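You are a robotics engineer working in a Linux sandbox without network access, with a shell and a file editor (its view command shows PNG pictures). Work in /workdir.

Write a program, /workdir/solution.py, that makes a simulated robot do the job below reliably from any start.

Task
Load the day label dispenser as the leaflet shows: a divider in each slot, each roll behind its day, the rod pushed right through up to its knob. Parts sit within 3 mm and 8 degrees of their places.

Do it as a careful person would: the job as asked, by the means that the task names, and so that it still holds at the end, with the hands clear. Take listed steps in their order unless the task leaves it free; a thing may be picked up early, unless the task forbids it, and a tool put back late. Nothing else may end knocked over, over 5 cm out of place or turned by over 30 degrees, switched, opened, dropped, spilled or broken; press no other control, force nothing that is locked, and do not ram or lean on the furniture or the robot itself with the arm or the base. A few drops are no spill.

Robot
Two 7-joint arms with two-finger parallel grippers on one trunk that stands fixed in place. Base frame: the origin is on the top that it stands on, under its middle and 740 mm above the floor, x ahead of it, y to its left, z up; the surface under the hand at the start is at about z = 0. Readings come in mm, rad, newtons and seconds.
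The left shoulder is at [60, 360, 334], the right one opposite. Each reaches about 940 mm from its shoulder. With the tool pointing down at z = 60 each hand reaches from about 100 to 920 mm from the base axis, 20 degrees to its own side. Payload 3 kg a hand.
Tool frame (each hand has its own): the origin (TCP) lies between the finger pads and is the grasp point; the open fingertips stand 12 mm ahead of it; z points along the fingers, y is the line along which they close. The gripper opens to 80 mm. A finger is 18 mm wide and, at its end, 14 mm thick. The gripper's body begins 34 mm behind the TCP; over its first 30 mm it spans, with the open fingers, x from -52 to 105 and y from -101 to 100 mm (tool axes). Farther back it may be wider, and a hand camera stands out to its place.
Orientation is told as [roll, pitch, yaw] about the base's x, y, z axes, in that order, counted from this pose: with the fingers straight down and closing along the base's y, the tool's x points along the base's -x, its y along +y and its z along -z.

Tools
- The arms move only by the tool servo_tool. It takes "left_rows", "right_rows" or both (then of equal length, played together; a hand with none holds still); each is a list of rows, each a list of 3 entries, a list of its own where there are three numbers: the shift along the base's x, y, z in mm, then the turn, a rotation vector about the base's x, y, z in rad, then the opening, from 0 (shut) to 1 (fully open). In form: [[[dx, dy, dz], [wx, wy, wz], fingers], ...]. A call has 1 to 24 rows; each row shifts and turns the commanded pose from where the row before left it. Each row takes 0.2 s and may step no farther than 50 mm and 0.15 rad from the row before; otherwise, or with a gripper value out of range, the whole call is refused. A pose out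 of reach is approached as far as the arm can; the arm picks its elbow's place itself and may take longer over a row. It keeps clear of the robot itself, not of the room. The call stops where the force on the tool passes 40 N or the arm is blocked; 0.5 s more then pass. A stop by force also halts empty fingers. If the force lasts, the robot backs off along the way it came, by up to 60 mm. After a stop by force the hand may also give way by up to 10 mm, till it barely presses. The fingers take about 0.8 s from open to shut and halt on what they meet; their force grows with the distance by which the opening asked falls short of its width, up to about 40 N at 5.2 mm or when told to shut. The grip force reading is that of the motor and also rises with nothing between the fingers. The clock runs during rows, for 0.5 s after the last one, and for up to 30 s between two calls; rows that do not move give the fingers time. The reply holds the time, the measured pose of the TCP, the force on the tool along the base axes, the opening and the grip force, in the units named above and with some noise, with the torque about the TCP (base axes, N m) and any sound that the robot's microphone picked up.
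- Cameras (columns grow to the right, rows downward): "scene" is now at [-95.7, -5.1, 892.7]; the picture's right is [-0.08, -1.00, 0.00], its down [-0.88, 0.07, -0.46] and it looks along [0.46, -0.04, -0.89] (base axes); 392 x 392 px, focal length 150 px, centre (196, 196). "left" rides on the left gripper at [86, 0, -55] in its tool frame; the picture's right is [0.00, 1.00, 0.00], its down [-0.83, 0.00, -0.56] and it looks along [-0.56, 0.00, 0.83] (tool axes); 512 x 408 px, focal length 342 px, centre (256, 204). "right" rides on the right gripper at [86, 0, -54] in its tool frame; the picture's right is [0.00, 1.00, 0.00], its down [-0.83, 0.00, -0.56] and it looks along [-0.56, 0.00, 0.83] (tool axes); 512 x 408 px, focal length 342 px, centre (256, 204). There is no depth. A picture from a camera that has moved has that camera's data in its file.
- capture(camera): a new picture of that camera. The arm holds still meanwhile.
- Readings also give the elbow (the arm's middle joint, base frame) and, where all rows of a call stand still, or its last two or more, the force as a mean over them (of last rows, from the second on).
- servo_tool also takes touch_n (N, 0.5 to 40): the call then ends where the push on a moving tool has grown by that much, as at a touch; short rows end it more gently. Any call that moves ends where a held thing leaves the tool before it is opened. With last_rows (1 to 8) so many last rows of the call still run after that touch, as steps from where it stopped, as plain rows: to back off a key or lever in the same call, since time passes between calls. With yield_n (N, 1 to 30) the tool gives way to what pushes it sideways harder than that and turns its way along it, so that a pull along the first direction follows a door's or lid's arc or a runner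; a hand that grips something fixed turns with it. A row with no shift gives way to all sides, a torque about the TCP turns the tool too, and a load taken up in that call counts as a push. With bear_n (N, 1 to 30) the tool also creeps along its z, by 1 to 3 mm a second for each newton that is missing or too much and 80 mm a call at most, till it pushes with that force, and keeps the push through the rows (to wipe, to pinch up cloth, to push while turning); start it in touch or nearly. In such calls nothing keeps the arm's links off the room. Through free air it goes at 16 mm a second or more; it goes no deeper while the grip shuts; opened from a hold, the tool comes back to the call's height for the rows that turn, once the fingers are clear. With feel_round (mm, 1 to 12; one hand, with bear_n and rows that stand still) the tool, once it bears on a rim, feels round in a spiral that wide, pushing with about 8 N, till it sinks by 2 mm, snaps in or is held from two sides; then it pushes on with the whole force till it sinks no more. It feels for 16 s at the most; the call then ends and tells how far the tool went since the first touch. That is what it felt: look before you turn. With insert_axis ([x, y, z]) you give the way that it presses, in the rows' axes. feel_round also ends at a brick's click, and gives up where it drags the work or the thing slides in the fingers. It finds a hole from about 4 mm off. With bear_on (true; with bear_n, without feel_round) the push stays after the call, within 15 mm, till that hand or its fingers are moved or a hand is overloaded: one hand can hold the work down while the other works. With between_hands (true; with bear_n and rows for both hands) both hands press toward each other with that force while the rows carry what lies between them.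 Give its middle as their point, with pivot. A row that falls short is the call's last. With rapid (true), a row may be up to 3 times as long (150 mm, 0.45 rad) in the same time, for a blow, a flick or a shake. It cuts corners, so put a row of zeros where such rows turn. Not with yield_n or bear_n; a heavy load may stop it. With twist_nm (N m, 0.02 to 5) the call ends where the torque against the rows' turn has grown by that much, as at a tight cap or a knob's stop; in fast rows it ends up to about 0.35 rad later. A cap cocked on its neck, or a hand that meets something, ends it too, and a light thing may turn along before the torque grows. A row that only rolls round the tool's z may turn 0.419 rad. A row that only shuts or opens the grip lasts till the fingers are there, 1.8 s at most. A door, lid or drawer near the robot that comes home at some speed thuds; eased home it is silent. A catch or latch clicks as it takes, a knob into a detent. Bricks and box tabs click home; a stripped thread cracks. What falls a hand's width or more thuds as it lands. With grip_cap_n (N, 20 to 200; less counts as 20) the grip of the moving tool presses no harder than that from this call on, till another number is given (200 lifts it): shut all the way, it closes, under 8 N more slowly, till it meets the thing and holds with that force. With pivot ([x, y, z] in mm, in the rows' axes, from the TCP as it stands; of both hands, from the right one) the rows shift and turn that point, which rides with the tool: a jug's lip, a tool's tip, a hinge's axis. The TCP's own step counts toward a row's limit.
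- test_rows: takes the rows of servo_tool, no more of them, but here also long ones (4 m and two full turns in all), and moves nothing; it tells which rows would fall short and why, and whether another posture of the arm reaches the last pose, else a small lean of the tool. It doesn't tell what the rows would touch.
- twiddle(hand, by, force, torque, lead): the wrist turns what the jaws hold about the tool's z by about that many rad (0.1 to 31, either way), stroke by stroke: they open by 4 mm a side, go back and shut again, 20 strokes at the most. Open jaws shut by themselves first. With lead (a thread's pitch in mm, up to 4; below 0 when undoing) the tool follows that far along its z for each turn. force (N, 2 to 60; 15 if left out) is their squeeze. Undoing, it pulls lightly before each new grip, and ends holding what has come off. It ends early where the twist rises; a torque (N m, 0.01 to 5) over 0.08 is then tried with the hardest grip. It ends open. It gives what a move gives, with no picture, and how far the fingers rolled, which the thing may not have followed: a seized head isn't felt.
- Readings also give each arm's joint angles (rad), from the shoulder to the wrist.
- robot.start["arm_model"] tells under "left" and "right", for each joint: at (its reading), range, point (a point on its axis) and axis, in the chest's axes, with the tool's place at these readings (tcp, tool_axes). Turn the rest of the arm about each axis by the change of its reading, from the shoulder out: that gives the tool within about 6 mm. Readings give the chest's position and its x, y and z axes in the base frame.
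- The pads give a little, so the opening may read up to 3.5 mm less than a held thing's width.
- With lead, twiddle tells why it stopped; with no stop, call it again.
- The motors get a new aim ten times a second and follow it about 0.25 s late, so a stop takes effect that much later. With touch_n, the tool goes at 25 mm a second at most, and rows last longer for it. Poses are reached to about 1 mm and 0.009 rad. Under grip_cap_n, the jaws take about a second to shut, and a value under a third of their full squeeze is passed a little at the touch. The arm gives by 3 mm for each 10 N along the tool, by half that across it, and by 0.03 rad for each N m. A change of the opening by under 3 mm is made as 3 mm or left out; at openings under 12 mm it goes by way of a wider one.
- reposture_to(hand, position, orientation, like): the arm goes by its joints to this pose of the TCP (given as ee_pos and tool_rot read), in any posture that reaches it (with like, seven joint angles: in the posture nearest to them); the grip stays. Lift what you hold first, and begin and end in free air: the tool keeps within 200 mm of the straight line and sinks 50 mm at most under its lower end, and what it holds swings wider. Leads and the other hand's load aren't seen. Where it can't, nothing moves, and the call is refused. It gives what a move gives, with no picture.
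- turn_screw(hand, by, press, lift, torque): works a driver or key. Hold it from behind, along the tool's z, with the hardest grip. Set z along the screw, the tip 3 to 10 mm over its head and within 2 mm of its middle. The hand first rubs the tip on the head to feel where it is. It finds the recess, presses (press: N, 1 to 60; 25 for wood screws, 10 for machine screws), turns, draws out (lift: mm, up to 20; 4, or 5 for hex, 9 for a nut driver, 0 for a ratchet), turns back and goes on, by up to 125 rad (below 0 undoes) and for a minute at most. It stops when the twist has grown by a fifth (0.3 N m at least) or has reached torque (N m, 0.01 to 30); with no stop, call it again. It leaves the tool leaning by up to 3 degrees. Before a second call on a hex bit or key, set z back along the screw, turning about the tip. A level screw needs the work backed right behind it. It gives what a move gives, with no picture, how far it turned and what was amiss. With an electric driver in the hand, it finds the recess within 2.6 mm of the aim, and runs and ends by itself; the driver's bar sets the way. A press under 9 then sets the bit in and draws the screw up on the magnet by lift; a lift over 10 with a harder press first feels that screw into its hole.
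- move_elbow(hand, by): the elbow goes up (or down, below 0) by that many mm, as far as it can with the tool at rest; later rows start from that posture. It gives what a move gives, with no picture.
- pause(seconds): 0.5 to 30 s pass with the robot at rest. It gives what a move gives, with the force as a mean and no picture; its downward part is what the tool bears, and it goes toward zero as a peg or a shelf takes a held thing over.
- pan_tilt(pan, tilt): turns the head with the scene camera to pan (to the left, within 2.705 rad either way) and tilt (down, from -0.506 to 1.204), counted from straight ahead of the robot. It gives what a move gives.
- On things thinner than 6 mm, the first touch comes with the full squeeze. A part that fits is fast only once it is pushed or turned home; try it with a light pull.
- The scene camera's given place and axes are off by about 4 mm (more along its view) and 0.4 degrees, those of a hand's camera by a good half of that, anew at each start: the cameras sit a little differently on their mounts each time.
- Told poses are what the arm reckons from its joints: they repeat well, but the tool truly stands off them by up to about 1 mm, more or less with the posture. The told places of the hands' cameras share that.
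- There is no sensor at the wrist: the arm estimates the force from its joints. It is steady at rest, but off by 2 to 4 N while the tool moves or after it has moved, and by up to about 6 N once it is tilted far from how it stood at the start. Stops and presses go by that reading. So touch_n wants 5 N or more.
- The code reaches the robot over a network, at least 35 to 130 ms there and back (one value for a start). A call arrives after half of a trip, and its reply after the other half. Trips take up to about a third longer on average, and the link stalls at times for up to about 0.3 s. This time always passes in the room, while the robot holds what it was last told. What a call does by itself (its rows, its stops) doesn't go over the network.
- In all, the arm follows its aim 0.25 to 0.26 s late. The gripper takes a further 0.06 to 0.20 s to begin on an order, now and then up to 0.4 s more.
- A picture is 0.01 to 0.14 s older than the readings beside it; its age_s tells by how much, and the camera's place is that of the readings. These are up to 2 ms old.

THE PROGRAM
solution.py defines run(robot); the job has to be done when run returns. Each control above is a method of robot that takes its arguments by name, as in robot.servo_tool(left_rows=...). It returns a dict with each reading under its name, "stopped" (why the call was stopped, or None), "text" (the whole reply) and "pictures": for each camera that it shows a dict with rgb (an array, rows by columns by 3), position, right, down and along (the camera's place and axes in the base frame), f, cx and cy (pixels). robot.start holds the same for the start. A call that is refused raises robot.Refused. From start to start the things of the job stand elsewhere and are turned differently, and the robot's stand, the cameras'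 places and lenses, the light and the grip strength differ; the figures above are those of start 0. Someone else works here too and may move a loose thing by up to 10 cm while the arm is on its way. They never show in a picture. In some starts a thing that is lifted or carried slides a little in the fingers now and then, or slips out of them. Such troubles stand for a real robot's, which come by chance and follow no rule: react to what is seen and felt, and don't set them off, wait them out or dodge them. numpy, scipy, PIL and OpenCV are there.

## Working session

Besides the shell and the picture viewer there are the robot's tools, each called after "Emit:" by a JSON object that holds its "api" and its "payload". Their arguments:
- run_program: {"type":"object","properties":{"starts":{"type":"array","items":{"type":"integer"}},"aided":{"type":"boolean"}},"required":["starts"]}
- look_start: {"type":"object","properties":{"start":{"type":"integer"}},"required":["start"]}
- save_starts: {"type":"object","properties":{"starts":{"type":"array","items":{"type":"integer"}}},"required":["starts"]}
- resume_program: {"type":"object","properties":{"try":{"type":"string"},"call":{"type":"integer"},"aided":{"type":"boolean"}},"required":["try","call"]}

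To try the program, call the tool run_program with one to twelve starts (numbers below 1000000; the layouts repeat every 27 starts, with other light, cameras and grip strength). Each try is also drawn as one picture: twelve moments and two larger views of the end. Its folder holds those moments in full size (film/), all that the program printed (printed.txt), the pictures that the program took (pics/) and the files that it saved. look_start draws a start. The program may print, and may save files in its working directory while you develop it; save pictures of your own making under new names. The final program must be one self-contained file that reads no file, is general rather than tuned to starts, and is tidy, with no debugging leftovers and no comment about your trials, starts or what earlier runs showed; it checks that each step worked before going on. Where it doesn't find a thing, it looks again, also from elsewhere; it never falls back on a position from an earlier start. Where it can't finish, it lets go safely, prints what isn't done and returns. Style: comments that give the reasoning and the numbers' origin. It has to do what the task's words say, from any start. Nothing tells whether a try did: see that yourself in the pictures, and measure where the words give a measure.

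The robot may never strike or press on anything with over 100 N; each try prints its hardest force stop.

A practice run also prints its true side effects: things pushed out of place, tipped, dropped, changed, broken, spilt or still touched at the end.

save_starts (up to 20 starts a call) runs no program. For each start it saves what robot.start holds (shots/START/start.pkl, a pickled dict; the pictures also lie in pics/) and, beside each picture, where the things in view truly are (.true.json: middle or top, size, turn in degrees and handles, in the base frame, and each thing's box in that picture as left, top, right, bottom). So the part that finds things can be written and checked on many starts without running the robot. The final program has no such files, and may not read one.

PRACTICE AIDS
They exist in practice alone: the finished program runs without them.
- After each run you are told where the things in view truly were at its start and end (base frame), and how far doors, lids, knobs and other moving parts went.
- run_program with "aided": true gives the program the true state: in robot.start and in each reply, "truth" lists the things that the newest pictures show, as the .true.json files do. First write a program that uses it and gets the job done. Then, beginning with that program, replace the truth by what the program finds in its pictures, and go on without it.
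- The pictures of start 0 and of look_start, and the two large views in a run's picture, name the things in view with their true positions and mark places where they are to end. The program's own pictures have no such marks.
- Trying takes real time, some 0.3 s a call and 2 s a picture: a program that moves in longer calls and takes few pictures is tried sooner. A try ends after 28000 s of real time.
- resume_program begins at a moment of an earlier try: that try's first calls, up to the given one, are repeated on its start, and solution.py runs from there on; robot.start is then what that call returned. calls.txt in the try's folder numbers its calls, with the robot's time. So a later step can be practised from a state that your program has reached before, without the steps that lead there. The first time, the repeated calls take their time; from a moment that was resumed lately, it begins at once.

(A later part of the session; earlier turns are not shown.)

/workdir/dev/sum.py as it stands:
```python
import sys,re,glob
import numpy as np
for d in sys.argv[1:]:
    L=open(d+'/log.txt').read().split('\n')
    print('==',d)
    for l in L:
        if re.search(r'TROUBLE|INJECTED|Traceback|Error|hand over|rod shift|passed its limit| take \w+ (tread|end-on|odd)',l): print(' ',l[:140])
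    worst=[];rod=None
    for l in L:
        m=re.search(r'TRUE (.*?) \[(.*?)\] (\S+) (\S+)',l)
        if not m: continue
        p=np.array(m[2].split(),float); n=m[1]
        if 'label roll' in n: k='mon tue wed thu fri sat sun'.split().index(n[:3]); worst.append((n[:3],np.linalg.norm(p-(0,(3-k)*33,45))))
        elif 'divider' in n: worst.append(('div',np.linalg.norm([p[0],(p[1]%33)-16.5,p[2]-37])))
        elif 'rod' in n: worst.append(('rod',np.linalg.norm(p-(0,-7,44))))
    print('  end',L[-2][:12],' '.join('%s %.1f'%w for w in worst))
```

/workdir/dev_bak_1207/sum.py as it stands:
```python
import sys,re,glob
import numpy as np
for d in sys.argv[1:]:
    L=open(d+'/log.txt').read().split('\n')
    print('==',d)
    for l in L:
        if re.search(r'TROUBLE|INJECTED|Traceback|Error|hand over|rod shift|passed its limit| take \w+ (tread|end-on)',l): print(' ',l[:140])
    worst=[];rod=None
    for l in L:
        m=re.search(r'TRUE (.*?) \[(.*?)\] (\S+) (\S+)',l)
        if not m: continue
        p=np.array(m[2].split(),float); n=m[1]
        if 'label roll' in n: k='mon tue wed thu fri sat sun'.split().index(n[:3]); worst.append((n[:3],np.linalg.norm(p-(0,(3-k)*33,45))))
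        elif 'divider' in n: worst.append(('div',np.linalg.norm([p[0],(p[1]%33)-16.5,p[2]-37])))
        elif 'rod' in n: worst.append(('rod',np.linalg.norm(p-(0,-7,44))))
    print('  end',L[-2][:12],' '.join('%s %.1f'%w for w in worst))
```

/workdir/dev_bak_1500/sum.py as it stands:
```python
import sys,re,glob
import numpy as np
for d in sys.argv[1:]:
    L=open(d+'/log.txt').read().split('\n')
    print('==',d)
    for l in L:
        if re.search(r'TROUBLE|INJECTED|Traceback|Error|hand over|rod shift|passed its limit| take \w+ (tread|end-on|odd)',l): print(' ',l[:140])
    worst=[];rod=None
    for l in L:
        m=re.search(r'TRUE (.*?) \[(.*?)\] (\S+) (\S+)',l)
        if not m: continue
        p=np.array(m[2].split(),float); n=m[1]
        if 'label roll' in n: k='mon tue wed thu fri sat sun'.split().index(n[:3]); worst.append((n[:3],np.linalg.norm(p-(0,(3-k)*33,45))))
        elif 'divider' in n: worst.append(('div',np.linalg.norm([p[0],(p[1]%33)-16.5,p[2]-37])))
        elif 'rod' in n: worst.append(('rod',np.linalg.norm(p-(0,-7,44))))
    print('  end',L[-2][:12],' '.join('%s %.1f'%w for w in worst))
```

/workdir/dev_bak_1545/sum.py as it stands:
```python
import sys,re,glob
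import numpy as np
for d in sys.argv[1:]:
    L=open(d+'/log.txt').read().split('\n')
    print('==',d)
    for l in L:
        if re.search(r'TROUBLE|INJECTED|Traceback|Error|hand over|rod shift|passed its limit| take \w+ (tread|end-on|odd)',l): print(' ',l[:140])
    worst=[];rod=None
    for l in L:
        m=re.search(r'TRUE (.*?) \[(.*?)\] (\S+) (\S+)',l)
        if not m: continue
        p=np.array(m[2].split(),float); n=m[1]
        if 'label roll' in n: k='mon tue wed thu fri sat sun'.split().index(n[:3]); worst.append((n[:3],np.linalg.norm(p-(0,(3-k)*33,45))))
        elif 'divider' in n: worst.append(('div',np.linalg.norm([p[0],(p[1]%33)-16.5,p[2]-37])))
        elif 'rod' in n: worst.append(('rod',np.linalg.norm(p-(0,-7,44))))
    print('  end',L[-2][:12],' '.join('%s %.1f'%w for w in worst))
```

View /tmp/a.png

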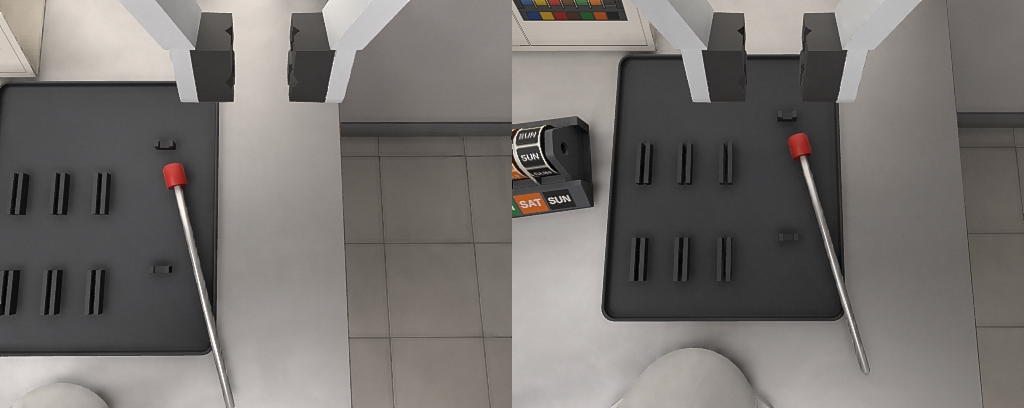

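Emit:
{"api": "run_program", "payload": {"starts": [71,45,46,47,48,49,50,51,52,53], "aided": true}}

```text
start 71: the program ran to its end; ended at 534 s after 462 calls; force stops 0; side effects: none; picture: runs/053_start71/film.png
truly, at the start (base frame, mm): day label dispenser middle [344.0, -88.0, 33.0], turned -105.0 degrees; monday label roll middle [357.0, 198.0, 31.0], turned -90.0 degrees; tuesday label roll middle [232.0, 186.0, 31.0], turned -90.0 degrees; wednesday label roll middle [232.0, 302.0, 31.0], turned -90.0 degrees; thursday label roll middle [357.0, 136.0, 31.0], turned -90.0 degrees; friday label roll middle [232.0, 244.0, 31.0], turned -90.0 degrees; saturday label roll middle [355.0, 277.0, 31.0], turned 52.0 degrees; sunday label roll middle [232.0, 128.0, 31.0], turned -90.0 degrees; roll divider middle [232.0, -295.0, 36.0], turned -90.0 degrees; roll divider middle [232.0, -345.0, 36.0], turned -90.0 degrees; roll divider middle [232.0, -395.0, 36.0], turned -90.0 degrees; roll divider middle [347.0, -395.0, 36.0], turned -90.0 degrees; dispenser rod middle [327.0, -470.0, 18.0], turned 180.0 degrees; day label leaflet middle [597.0, -90.0, 133.0], turned -90.0 degrees; black divider tray middle [327.0, -395.0, 10.0], turned -90.0 degrees; white roll tray middle [327.0, 215.0, 6.0], turned -90.0 degrees
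truly, at the end (base frame, mm): day label dispenser middle [344.0, -87.0, 33.0], turned -105.0 degrees; monday label roll middle [379.0, 6.0, 45.0], turned -105.0 degrees; tuesday label roll middle [370.0, -26.0, 45.0], turned -105.0 degrees; wednesday label roll middle [362.0, -57.0, 45.0], turned -106.0 degrees; thursday label roll middle [353.0, -89.0, 45.0], turned -105.0 degrees; friday label roll middle [343.0, -121.0, 45.0], turned -105.0 degrees; saturday label roll middle [336.0, -154.0, 45.0], turned -105.0 degrees; sunday label roll middle [326.0, -185.0, 45.0], turned -105.0 degrees; roll divider middle [357.0, -74.0, 37.0], turned -105.0 degrees; roll divider middle [339.0, -137.0, 37.0], turned -105.0 degrees; roll divider middle [349.0, -106.0, 37.0], turned -105.0 degrees; roll divider middle [330.0, -169.0, 37.0], turned -105.0 degrees; dispenser rod middle [351.0, -97.0, 44.0], turned -105.0 degrees; black divider tray middle [327.0, -394.0, 10.0], turned -90.0 degrees; white roll tray middle [327.0, 215.0, 6.0], turned -90.0 degrees

start 45: the program ran to its end; ended at 830 s after 874 calls; force stops 0; side effects: none; picture: runs/053_start45/film.png
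truly, at the start (base frame, mm): day label dispenser middle [358.0, -74.0, 33.0], turned -88.0 degrees; monday label roll middle [357.0, 198.0, 31.0], turned -90.0 degrees; tuesday label roll middle [232.0, 186.0, 31.0], turned -90.0 degrees; wednesday label roll middle [234.0, 313.0, 31.0], turned -18.0 degrees; thursday label roll middle [357.0, 136.0, 31.0], turned -90.0 degrees; friday label roll middle [232.0, 244.0, 31.0], turned -90.0 degrees; saturday label roll middle [357.0, 260.0, 31.0], turned -90.0 degrees; sunday label roll middle [232.0, 128.0, 31.0], turned -90.0 degrees; roll divider middle [232.0, -345.0, 36.0], turned -90.0 degrees; roll divider middle [232.0, -395.0, 36.0], turned -90.0 degrees; dispenser rod middle [339.0, -518.0, 17.0], turned 160.0 degrees; day label leaflet middle [597.0, -90.0, 133.0], turned -90.0 degrees; black divider tray middle [327.0, -395.0, 10.0], turned -90.0 degrees; white roll tray middle [327.0, 215.0, 6.0], turned -90.0 degrees
truly, at the end (base frame, mm): day label dispenser middle [358.0, -74.0, 33.0], turned -88.0 degrees; monday label roll middle [364.0, 25.0, 45.0], turned -88.0 degrees; tuesday label roll middle [366.0, -8.0, 45.0], turned -89.0 degrees; wednesday label roll middle [364.0, -41.0, 45.0], turned -88.0 degrees; thursday label roll middle [367.0, -74.0, 45.0], turned -89.0 degrees; friday label roll middle [368.0, -106.0, 45.0], turned -88.0 degrees; saturday label roll middle [368.0, -140.0, 45.0], turned -88.0 degrees; sunday label roll middle [370.0, -172.0, 45.0], turned -88.0 degrees; roll divider middle [366.0, -57.0, 37.0], turned -88.0 degrees; roll divider middle [368.0, -123.0, 37.0], turned -89.0 degrees; roll divider middle [366.0, -90.0, 37.0], turned -88.0 degrees; roll divider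 middle [369.0, -156.0, 37.0], turned -88.0 degrees; dispenser rod middle [367.0, -81.0, 44.0], turned -88.0 degrees; black divider tray middle [327.0, -395.0, 10.0], turned -90.0 degrees; white roll tray middle [328.0, 216.0, 6.0], turned -90.0 degrees

start 46: the program ran to its end; ended at 601 s after 499 calls; force stops 0; side effects: none; picture: runs/053_start46/film.png
truly, at the start (base frame, mm): day label dispenser middle [367.0, 11.0, 33.0], turned -101.0 degrees; monday label roll middle [357.0, 298.0, 31.0], turned -90.0 degrees; tuesday label roll middle [232.0, 286.0, 31.0], turned -90.0 degrees; wednesday label roll middle [232.0, 402.0, 31.0], turned -90.0 degrees; thursday label roll middle [357.0, 236.0, 31.0], turned -90.0 degrees; friday label roll middle [232.0, 344.0, 31.0], turned -90.0 degrees; saturday label roll middle [357.0, 360.0, 31.0], turned -90.0 degrees; sunday label roll middle [232.0, 228.0, 31.0], turned -90.0 degrees; roll divider middle [232.0, -195.0, 36.0], turned -90.0 degrees; roll divider middle [232.0, -245.0, 36.0], turned -90.0 degrees; roll divider middle [232.0, -295.0, 36.0], turned -90.0 degrees; roll divider middle [347.0, -195.0, 36.0], turned -90.0 degrees; roll divider middle [347.0, -245.0, 36.0], turned -90.0 degrees; roll divider middle [347.0, -295.0, 36.0], turned -90.0 degrees; dispenser rod middle [320.0, -413.0, 14.0], turned -164.0 degrees; day label leaflet middle [597.0, 10.0, 133.0], turned -90.0 degrees
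truly, at the end (base frame, mm): day label dispenser middle [367.0, 11.0, 33.0], turned -101.0 degrees; monday label roll middle [395.0, 106.0, 45.0], turned -101.0 degrees; tuesday label roll middle [390.0, 74.0, 45.0], turned -101.0 degrees; wednesday label roll middle [382.0, 42.0, 45.0], turned -101.0 degrees; thursday label roll middle [375.0, 10.0, 45.0], turned -101.0 degrees; friday label roll middle [369.0, -23.0, 45.0], turned -101.0 degrees; saturday label roll middle [364.0, -55.0, 45.0], turned -101.0 degrees; sunday label roll middle [357.0, -88.0, 45.0], turned -102.0 degrees; roll divider middle [373.0, -7.0, 37.0], turned -102.0 degrees; roll divider middle [359.0, -71.0, 37.0], turned -101.0 degrees; roll divider middle [378.0, 26.0, 37.0], turned -102.0 degrees; roll divider middle [366.0, -39.0, 37.0], turned -102.0 degrees; dispenser rod middle [374.0, 2.0, 44.0], turned -101.0 degrees; white roll tray middle [327.0, 315.0, 6.0], turned -90.0 degrees; black divider tray middle [332.0, -301.0, 10.0], turned -85.0 degrees

start 47: the program ran to its end; ended at 578 s after 518 calls; force stops 0; side effects: none; picture: runs/053_start47/film.png
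truly, at the start (base frame, mm): day label dispenser middle [355.0, -89.0, 33.0], turned -107.0 degrees; monday label roll middle [357.0, 198.0, 31.0], turned -90.0 degrees; tuesday label roll middle [232.0, 186.0, 31.0], turned -90.0 degrees; wednesday label roll middle [232.0, 302.0, 31.0], turned -90.0 degrees; thursday label roll middle [357.0, 136.0, 31.0], turned -90.0 degrees; friday label roll middle [232.0, 244.0, 31.0], turned -90.0 degrees; saturday label roll middle [357.0, 260.0, 31.0], turned -90.0 degrees; sunday label roll middle [232.0, 128.0, 31.0], turned -90.0 degrees; roll divider middle [232.0, -295.0, 36.0], turned -90.0 degrees; roll divider middle [232.0, -345.0, 36.0], turned -90.0 degrees; roll divider middle [232.0, -395.0, 36.0], turned -90.0 degrees; roll divider middle [347.0, -295.0, 36.0], turned -90.0 degrees; roll divider middle [347.0, -345.0, 36.0], turned -90.0 degrees; roll divider middle [347.0, -395.0, 36.0], turned -90.0 degrees; dispenser rod middle [336.0, -532.0, 17.0], turned -162.0 degrees; day label leaflet middle [597.0, -90.0, 133.0], turned -90.0 degrees
truly, at the end (base frame, mm): day label dispenser middle [356.0, -88.0, 33.0], turned -107.0 degrees; monday label roll middle [390.0, 5.0, 45.0], turned -106.0 degrees; tuesday label roll middle [383.0, -27.0, 45.0], turned -106.0 degrees; wednesday label roll middle [374.0, -59.0, 45.0], turned -106.0 degrees; thursday label roll middle [365.0, -90.0, 45.0], turned -106.0 degrees; friday label roll middle [354.0, -123.0, 45.0], turned -107.0 degrees; saturday label roll middle [344.0, -154.0, 45.0], turned -107.0 degrees; sunday label roll middle [335.0, -186.0, 45.0], turned -106.0 degrees; roll divider middle [358.0, -106.0, 37.0], turned -107.0 degrees; roll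 divider middle [350.0, -138.0, 37.0], turned -107.0 degrees; roll divider middle [368.0, -75.0, 37.0], turned -107.0 degrees; roll divider middle [340.0, -170.0, 37.0], turned -107.0 degrees; dispenser rod middle [362.0, -98.0, 44.0], turned -106.0 degrees; black divider tray middle [327.0, -394.0, 10.0], turned -90.0 degrees; white roll tray middle [327.0, 215.0, 6.0], turned -90.0 degrees

start 48: the program ran to its end; ended at 474 s after 404 calls; force stops 0; side effects: none; picture: runs/053_start48/film.png
truly, at the start (base frame, mm): day label dispenser middle [297.0, -88.0, 33.0], turned -84.0 degrees; monday label roll middle [357.0, 198.0, 31.0], turned -90.0 degrees; tuesday label roll middle [232.0, 186.0, 31.0], turned -90.0 degrees; wednesday label roll middle [232.0, 302.0, 31.0], turned -90.0 degrees; thursday label roll middle [357.0, 136.0, 31.0], turned -90.0 degrees; friday label roll middle [232.0, 244.0, 31.0], turned -90.0 degrees; saturday label roll middle [355.0, 274.0, 31.0], turned -91.0 degrees; sunday label roll middle [232.0, 128.0, 31.0], turned -90.0 degrees; roll divider middle [232.0, -295.0, 36.0], turned -90.0 degrees; roll divider middle [232.0, -345.0, 36.0], turned -90.0 degrees; roll divider middle [232.0, -395.0, 36.0], turned -90.0 degrees; roll divider middle [347.0, -295.0, 36.0], turned -90.0 degrees; roll divider middle [347.0, -345.0, 36.0], turned -90.0 degrees; roll divider middle [347.0, -395.0, 36.0], turned -90.0 degrees; dispenser rod middle [327.0, -470.0, 18.0], turned -180.0 degrees; day label leaflet middle [597.0, -90.0, 133.0], turned -90.0 degrees
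truly, at the end (base frame, mm): day label dispenser middle [297.0, -88.0, 33.0], turned -84.0 degrees; monday label roll middle [295.0, 11.0, 45.0], turned -85.0 degrees; tuesday label roll middle [299.0, -23.0, 45.0], turned -84.0 degrees; wednesday label roll middle [303.0, -55.0, 45.0], turned -84.0 degrees; thursday label roll middle [306.0, -86.0, 45.0], turned -84.0 degrees; friday label roll middle [310.0, -120.0, 45.0], turned -84.0 degrees; saturday label roll middle [312.0, -153.0, 45.0], turned -84.0 degrees; sunday label roll middle [315.0, -186.0, 45.0], turned -85.0 degrees; roll divider middle [308.0, -104.0, 37.0], turned -84.0 degrees; roll divider middle [314.0, -169.0, 37.0], turned -84.0 degrees; roll divider middle [304.0, -71.0, 37.0], turned -84.0 degrees; roll divider middle [311.0, -136.0, 37.0], turned -84.0 degrees; dispenser rod middle [307.0, -94.0, 44.0], turned -84.0 degrees; black divider tray middle [327.0, -392.0, 10.0], turned -90.0 degrees; white roll tray middle [327.0, 215.0, 6.0], turned -90.0 degrees

start 49: the program ran to its end; ended at 550 s after 459 calls; force stops 0; side effects: none; picture: runs/053_start49/film.png
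truly, at the start (base frame, mm): day label dispenser middle [349.0, -73.0, 33.0], turned -92.0 degrees; monday label roll middle [357.0, 198.0, 31.0], turned -90.0 degrees; tuesday label roll middle [232.0, 186.0, 31.0], turned -90.0 degrees; wednesday label roll middle [232.0, 302.0, 31.0], turned -90.0 degrees; thursday label roll middle [357.0, 136.0, 31.0], turned -90.0 degrees; friday label roll middle [232.0, 244.0, 31.0], turned -90.0 degrees; saturday label roll middle [357.0, 260.0, 31.0], turned -90.0 degrees; sunday label roll middle [232.0, 128.0, 31.0], turned -90.0 degrees; roll divider middle [232.0, -295.0, 36.0], turned -90.0 degrees; roll divider middle [232.0, -345.0, 36.0], turned -90.0 degrees; roll divider middle [347.0, -345.0, 36.0], turned -90.0 degrees; roll divider middle [347.0, -395.0, 36.0], turned -90.0 degrees; dispenser rod middle [327.0, -470.0, 18.0], turned 180.0 degrees; day label leaflet middle [597.0, -90.0, 133.0], turned -90.0 degrees; black divider tray middle [327.0, -395.0, 10.0], turned -90.0 degrees; white roll tray middle [327.0, 215.0, 6.0], turned -90.0 degrees
truly, at the end (base frame, mm): day label dispenser middle [349.0, -73.0, 33.0], turned -92.0 degrees; monday label roll middle [360.0, 25.0, 45.0], turned -92.0 degrees; tuesday label roll middle [359.0, -8.0, 45.0], turned -92.0 degrees; wednesday label roll middle [359.0, -40.0, 45.0], turned -92.0 degrees; thursday label roll middle [358.0, -74.0, 45.0], turned 88.0 degrees; friday label roll middle [356.0, -106.0, 45.0], turned -92.0 degrees; saturday label roll middle [355.0, -139.0, 45.0], turned -92.0 degrees; sunday label roll middle [354.0, -172.0, 45.0], turned -92.0 degrees; roll divider middle [357.0, -90.0, 37.0], turned -92.0 degrees; roll divider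 middle [355.0, -155.0, 37.0], turned -92.0 degrees; roll divider middle [359.0, -56.0, 37.0], turned -92.0 degrees; roll divider middle [356.0, -122.0, 37.0], turned -92.0 degrees; dispenser rod middle [358.0, -80.0, 44.0], turned -92.0 degrees; black divider tray middle [327.0, -395.0, 10.0], turned -90.0 degrees; white roll tray middle [327.0, 215.0, 6.0], turned -90.0 degrees

start 50: the program ran to its end; ended at 492 s after 408 calls; force stops 0; side effects: none; picture: runs/053_start50/film.png
truly, at the start (base frame, mm): day label dispenser middle [311.0, -95.0, 33.0], turned -94.0 degrees; monday label roll middle [357.0, 198.0, 31.0], turned -90.0 degrees; tuesday label roll middle [232.0, 186.0, 31.0], turned -90.0 degrees; wednesday label roll middle [232.0, 302.0, 31.0], turned -90.0 degrees; thursday label roll middle [357.0, 136.0, 31.0], turned -90.0 degrees; friday label roll middle [232.0, 244.0, 31.0], turned -90.0 degrees; saturday label roll middle [357.0, 260.0, 31.0], turned -90.0 degrees; sunday label roll middle [232.0, 128.0, 31.0], turned -90.0 degrees; roll divider middle [232.0, -295.0, 36.0], turned -90.0 degrees; roll divider middle [232.0, -345.0, 36.0], turned -90.0 degrees; roll divider middle [232.0, -395.0, 36.0], turned -90.0 degrees; roll divider middle [347.0, -295.0, 36.0], turned -90.0 degrees; roll divider middle [347.0, -345.0, 36.0], turned -90.0 degrees; roll divider middle [347.0, -395.0, 36.0], turned -90.0 degrees; dispenser rod middle [327.0, -470.0, 18.0], turned 180.0 degrees; day label leaflet middle [597.0, -90.0, 133.0], turned -90.0 degrees
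truly, at the end (base frame, mm): day label dispenser middle [311.0, -94.0, 33.0], turned -94.0 degrees; monday label roll middle [327.0, 4.0, 45.0], turned -94.0 degrees; tuesday label roll middle [325.0, -29.0, 45.0], turned -94.0 degrees; wednesday label roll middle [322.0, -62.0, 45.0], turned -94.0 degrees; thursday label roll middle [320.0, -95.0, 45.0], turned -94.0 degrees; friday label roll middle [316.0, -128.0, 45.0], turned -95.0 degrees; saturday label roll middle [315.0, -161.0, 45.0], turned -94.0 degrees; sunday label roll middle [312.0, -194.0, 45.0], turned -94.0 degrees; roll divider middle [318.0, -112.0, 37.0], turned -94.0 degrees; roll divider middle [315.0, -144.0, 37.0], turned -94.0 degrees; roll divider middle [320.0, -79.0, 37.0], turned -94.0 degrees; roll divider middle [313.0, -177.0, 37.0], turned -94.0 degrees; dispenser rod middle [318.0, -102.0, 44.0], turned -94.0 degrees; black divider tray middle [327.0, -394.0, 10.0], turned -90.0 degrees; white roll tray middle [327.0, 215.0, 6.0], turned -90.0 degrees

start 51: the program ran to its end; ended at 449 s after 403 calls; force stops 0; side effects: none; picture: runs/053_start51/film.png
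truly, at the start (base frame, mm): day label dispenser middle [341.0, -82.0, 33.0], turned -99.0 degrees; monday label roll middle [357.0, 198.0, 31.0], turned -90.0 degrees; tuesday label roll middle [232.0, 186.0, 31.0], turned -90.0 degrees; wednesday label roll middle [232.0, 302.0, 31.0], turned -90.0 degrees; thursday label roll middle [357.0, 136.0, 31.0], turned -90.0 degrees; friday label roll middle [232.0, 244.0, 31.0], turned -90.0 degrees; saturday label roll middle [357.0, 260.0, 31.0], turned -90.0 degrees; sunday label roll middle [232.0, 128.0, 31.0], turned -90.0 degrees; roll divider middle [232.0, -295.0, 36.0], turned -90.0 degrees; roll divider middle [232.0, -345.0, 36.0], turned -90.0 degrees; roll divider middle [232.0, -395.0, 36.0], turned -90.0 degrees; roll divider middle [347.0, -295.0, 36.0], turned -90.0 degrees; roll divider middle [347.0, -345.0, 36.0], turned -90.0 degrees; roll divider middle [347.0, -395.0, 36.0], turned -90.0 degrees; dispenser rod middle [327.0, -470.0, 18.0], turned -180.0 degrees; black divider tray middle [327.0, -395.0, 10.0], turned -90.0 degrees
truly, at the end (base frame, mm): day label dispenser middle [341.0, -82.0, 33.0], turned -99.0 degrees; monday label roll middle [364.0, 13.0, 45.0], turned -99.0 degrees; tuesday label roll middle [359.0, -19.0, 45.0], turned -99.0 degrees; wednesday label roll middle [354.0, -52.0, 45.0], turned -99.0 degrees; thursday label roll middle [349.0, -85.0, 45.0], turned -99.0 degrees; friday label roll middle [342.0, -117.0, 45.0], turned -99.0 degrees; saturday label roll middle [339.0, -150.0, 45.0], turned -99.0 degrees; sunday label roll middle [333.0, -183.0, 45.0], turned -99.0 degrees; roll divider middle [352.0, -68.0, 37.0], turned -99.0 degrees; roll divider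 middle [336.0, -165.0, 37.0], turned -99.0 degrees; roll divider middle [347.0, -100.0, 37.0], turned -99.0 degrees; roll divider middle [340.0, -133.0, 37.0], turned -100.0 degrees; dispenser rod middle [347.0, -91.0, 44.0], turned -99.0 degrees; black divider tray middle [327.0, -395.0, 10.0], turned -90.0 degrees; white roll tray middle [327.0, 215.0, 6.0], turned -90.0 degrees

start 52: the program ran to its end; ended at 467 s after 417 calls; force stops 0; side effects: none; picture: runs/053_start52/film.png
truly, at the start (base frame, mm): day label dispenser middle [335.0, -96.0, 33.0], turned -95.0 degrees; monday label roll middle [357.0, 198.0, 31.0], turned -90.0 degrees; tuesday label roll middle [232.0, 186.0, 31.0], turned -90.0 degrees; wednesday label roll middle [232.0, 302.0, 31.0], turned -90.0 degrees; thursday label roll middle [357.0, 136.0, 31.0], turned -90.0 degrees; friday label roll middle [232.0, 244.0, 31.0], turned -90.0 degrees; saturday label roll middle [357.0, 260.0, 31.0], turned -90.0 degrees; sunday label roll middle [232.0, 128.0, 31.0], turned -90.0 degrees; roll divider middle [232.0, -345.0, 36.0], turned -90.0 degrees; roll divider middle [232.0, -395.0, 36.0], turned -90.0 degrees; roll divider middle [347.0, -345.0, 36.0], turned -90.0 degrees; roll divider middle [347.0, -395.0, 36.0], turned -90.0 degrees; dispenser rod middle [327.0, -470.0, 18.0], turned 180.0 degrees; day label leaflet middle [597.0, -90.0, 133.0], turned -90.0 degrees; black divider tray middle [327.0, -395.0, 10.0], turned -90.0 degrees; white roll tray middle [327.0, 215.0, 6.0], turned -90.0 degrees
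truly, at the end (base frame, mm): day label dispenser middle [335.0, -96.0, 33.0], turned -95.0 degrees; monday label roll middle [351.0, 1.0, 45.0], turned -96.0 degrees; tuesday label roll middle [349.0, -32.0, 45.0], turned -95.0 degrees; wednesday label roll middle [346.0, -65.0, 45.0], turned -96.0 degrees; thursday label roll middle [343.0, -97.0, 45.0], turned -96.0 degrees; friday label roll middle [341.0, -130.0, 45.0], turned -95.0 degrees; saturday label roll middle [338.0, -162.0, 45.0], turned -95.0 degrees; sunday label roll middle [333.0, -195.0, 45.0], turned -95.0 degrees; roll divider middle [342.0, -114.0, 37.0], turned -95.0 degrees; roll divider middle [339.0, -146.0, 37.0], turned -95.0 degrees; roll divider middle [344.0, -81.0, 37.0], turned -95.0 degrees; roll divider middle [336.0, -179.0, 37.0], turned -95.0 degrees; dispenser rod middle [342.0, -104.0, 44.0], turned -95.0 degrees; black divider tray middle [327.0, -392.0, 10.0], turned -90.0 degrees; white roll tray middle [327.0, 215.0, 6.0], turned -90.0 degrees

start 53: the program ran to its end; ended at 466 s after 403 calls; force stops 0; side effects: none; picture: runs/053_start53/film.png
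truly, at the start (base frame, mm): day label dispenser middle [291.0, -95.0, 33.0], turned -85.0 degrees; monday label roll middle [357.0, 198.0, 31.0], turned -90.0 degrees; tuesday label roll middle [232.0, 186.0, 31.0], turned -90.0 degrees; wednesday label roll middle [232.0, 302.0, 31.0], turned -90.0 degrees; thursday label roll middle [357.0, 136.0, 31.0], turned -90.0 degrees; friday label roll middle [232.0, 244.0, 31.0], turned -90.0 degrees; saturday label roll middle [357.0, 260.0, 31.0], turned -90.0 degrees; sunday label roll middle [232.0, 128.0, 31.0], turned -90.0 degrees; roll divider middle [232.0, -295.0, 36.0], turned -90.0 degrees; roll divider middle [232.0, -345.0, 36.0], turned -90.0 degrees; roll divider middle [232.0, -395.0, 36.0], turned -90.0 degrees; roll divider middle [347.0, -295.0, 36.0], turned -90.0 degrees; roll divider middle [347.0, -345.0, 36.0], turned -90.0 degrees; roll divider middle [347.0, -395.0, 36.0], turned -90.0 degrees; dispenser rod middle [327.0, -470.0, 18.0], turned -180.0 degrees; day label leaflet middle [597.0, -90.0, 133.0], turned -90.0 degrees
truly, at the end (base frame, mm): day label dispenser middle [291.0, -95.0, 33.0], turned -85.0 degrees; monday label roll middle [290.0, 4.0, 45.0], turned -85.0 degrees; tuesday label roll middle [293.0, -28.0, 45.0], turned -85.0 degrees; wednesday label roll middle [297.0, -62.0, 45.0], turned -85.0 degrees; thursday label roll middle [301.0, -94.0, 45.0], turned -85.0 degrees; friday label roll middle [303.0, -128.0, 45.0], turned -85.0 degrees; saturday label roll middle [307.0, -160.0, 45.0], turned -85.0 degrees; sunday label roll middle [309.0, -192.0, 45.0], turned -85.0 degrees; roll divider middle [301.0, -111.0, 37.0], turned -85.0 degrees; roll divider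 middle [306.0, -177.0, 37.0], turned -85.0 degrees; roll divider middle [298.0, -78.0, 37.0], turned -85.0 degrees; roll divider middle [304.0, -144.0, 37.0], turned -85.0 degrees; dispenser rod middle [300.0, -101.0, 44.0], turned -85.0 degrees; black divider tray middle [327.0, -394.0, 10.0], turned -90.0 degrees; white roll tray middle [327.0, 215.0, 6.0], turned -90.0 degrees
```

```bash
cd /workdir; python dev/sum.py runs/053_start*/ | cut -c1-170
```

```text
== runs/053_start45/
  [203 232s] TROUBLE the part slipped out of the fingers
  [255 272s] take left tread <[237.22 313.17  34.94] [ -28.39 -153.77   20.23]> 4.26
  [260 282s] TROUBLE the fingers missed the part
  [337 324s] TROUBLE no hand can get at the Wednesday roll
  [363 338s] take left tread <[238.17 314.13  37.11] [ -28.59 -153.71   20.19]> 5.50
  [368 348s] TROUBLE the fingers missed the part
  [444 387s] TROUBLE no hand can get at the Wednesday roll
  [470 402s] take left tread <[238.53 314.18  36.94] [ -29.32 -154.45   20.36]> 4.93
  [475 412s] TROUBLE the fingers missed the part
  [551 452s] TROUBLE no hand can get at the Wednesday roll
  [577 466s] take left tread <[238.28 313.4   35.48] [ -28.39 -153.77   20.23]> 4.02
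  [582 476s] TROUBLE the fingers missed the part
  [727 628s] TROUBLE the fingers missed the part
  end [874 830s]   mon 1.0 tue 1.8 wed 1.4 thu 0.6 fri 0.8 sat 0.9 sun 0.6 div 0.2 div 0.3 div 0.3 div 1.1 div 0.4 rod 0.4
== runs/053_start46/
  [195 234s] TROUBLE the part slipped out of the fingers
  [388 447s] TROUBLE the fingers missed the part
  end [499 601s]   mon 1.0 tue 2.1 wed 0.4 thu 0.7 fri 0.0 sat 1.3 sun 0.6 div 0.2 div 0.8 div 0.9 div 0.4 div 0.7 div 0.2 rod 0.5
== runs/053_start47/
  [182 208s] TROUBLE the part slipped out of the fingers
  [376 406s] TROUBLE the fingers missed the part
  [397 424s] TROUBLE the fingers missed the part
  [417 443s] TROUBLE the fingers missed the part
  end [518 578s]   mon 3.2 tue 0.5 wed 0.2 thu 1.0 fri 1.1 sat 0.9 sun 0.9 div 0.5 div 1.3 div 0.4 div 0.6 div 1.0 div 0.6 rod 0.8
== runs/053_start48/
  end [404 474s]   mon 0.3 tue 1.6 wed 1.2 thu 1.2 fri 1.1 sat 0.4 sun 0.9 div 0.2 div 1.0 div 0.2 div 0.7 div 0.4 div 0.5 rod 0.8
== runs/053_start49/
  [258 298s] TROUBLE the fingers missed the part
  [274 310s] take left tread <[358.94 135.82  36.17] [ 117.36 -117.72  -18.7 ]> 9.15
  end [459 550s]   mon 1.1 tue 1.1 wed 0.4 thu 0.9 fri 0.5 sat 0.3 sun 0.2 div 0.8 div 0.2 div 0.9 div 1.2 div 0.8 rod 0.8
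== runs/053_start50/
  end [408 492s]   mon 0.6 tue 0.9 wed 0.4 thu 0.6 fri 1.3 sat 0.6 sun 0.9 div 0.4 div 1.0 div 1.0 div 0.8 div 1.1 div 0.7 rod 1.1
== runs/053_start51/
  end [403 449s]   mon 1.7 tue 1.2 wed 1.4 thu 1.7 fri 2.4 sat 1.5 sun 2.1 div 0.4 div 1.0 div 0.6 div 1.0 div 0.4 div 1.8 rod 1.6
== runs/053_start52/
  end [417 467s]   mon 1.4 tue 1.0 wed 1.2 thu 0.5 fri 0.5 sat 0.5 sun 1.9 div 0.8 div 0.2 div 0.6 div 1.1 div 0.3 rod 0.9
== runs/053_start53/
  end [403 466s]   mon 0.9 tue 0.9 wed 0.7 thu 1.5 fri 1.1 sat 1.8 sun 1.3 div 0.3 div 0.3 div 0.9 div 0.2 div 0.2 div 0.4 rod 0.2
== runs/053_start71/
  [323 365s] TROUBLE the Saturday roll had to be turned round, as its print was upside down
  end [462 534s]   mon 1.2 tue 0.9 wed 1.3 thu 0.8 fri 0.7 sat 1.4 sun 0.6 div 0.6 div 0.9 div 0.4 div 0.6 div 1.3 div 0.9 rod 1.1
```

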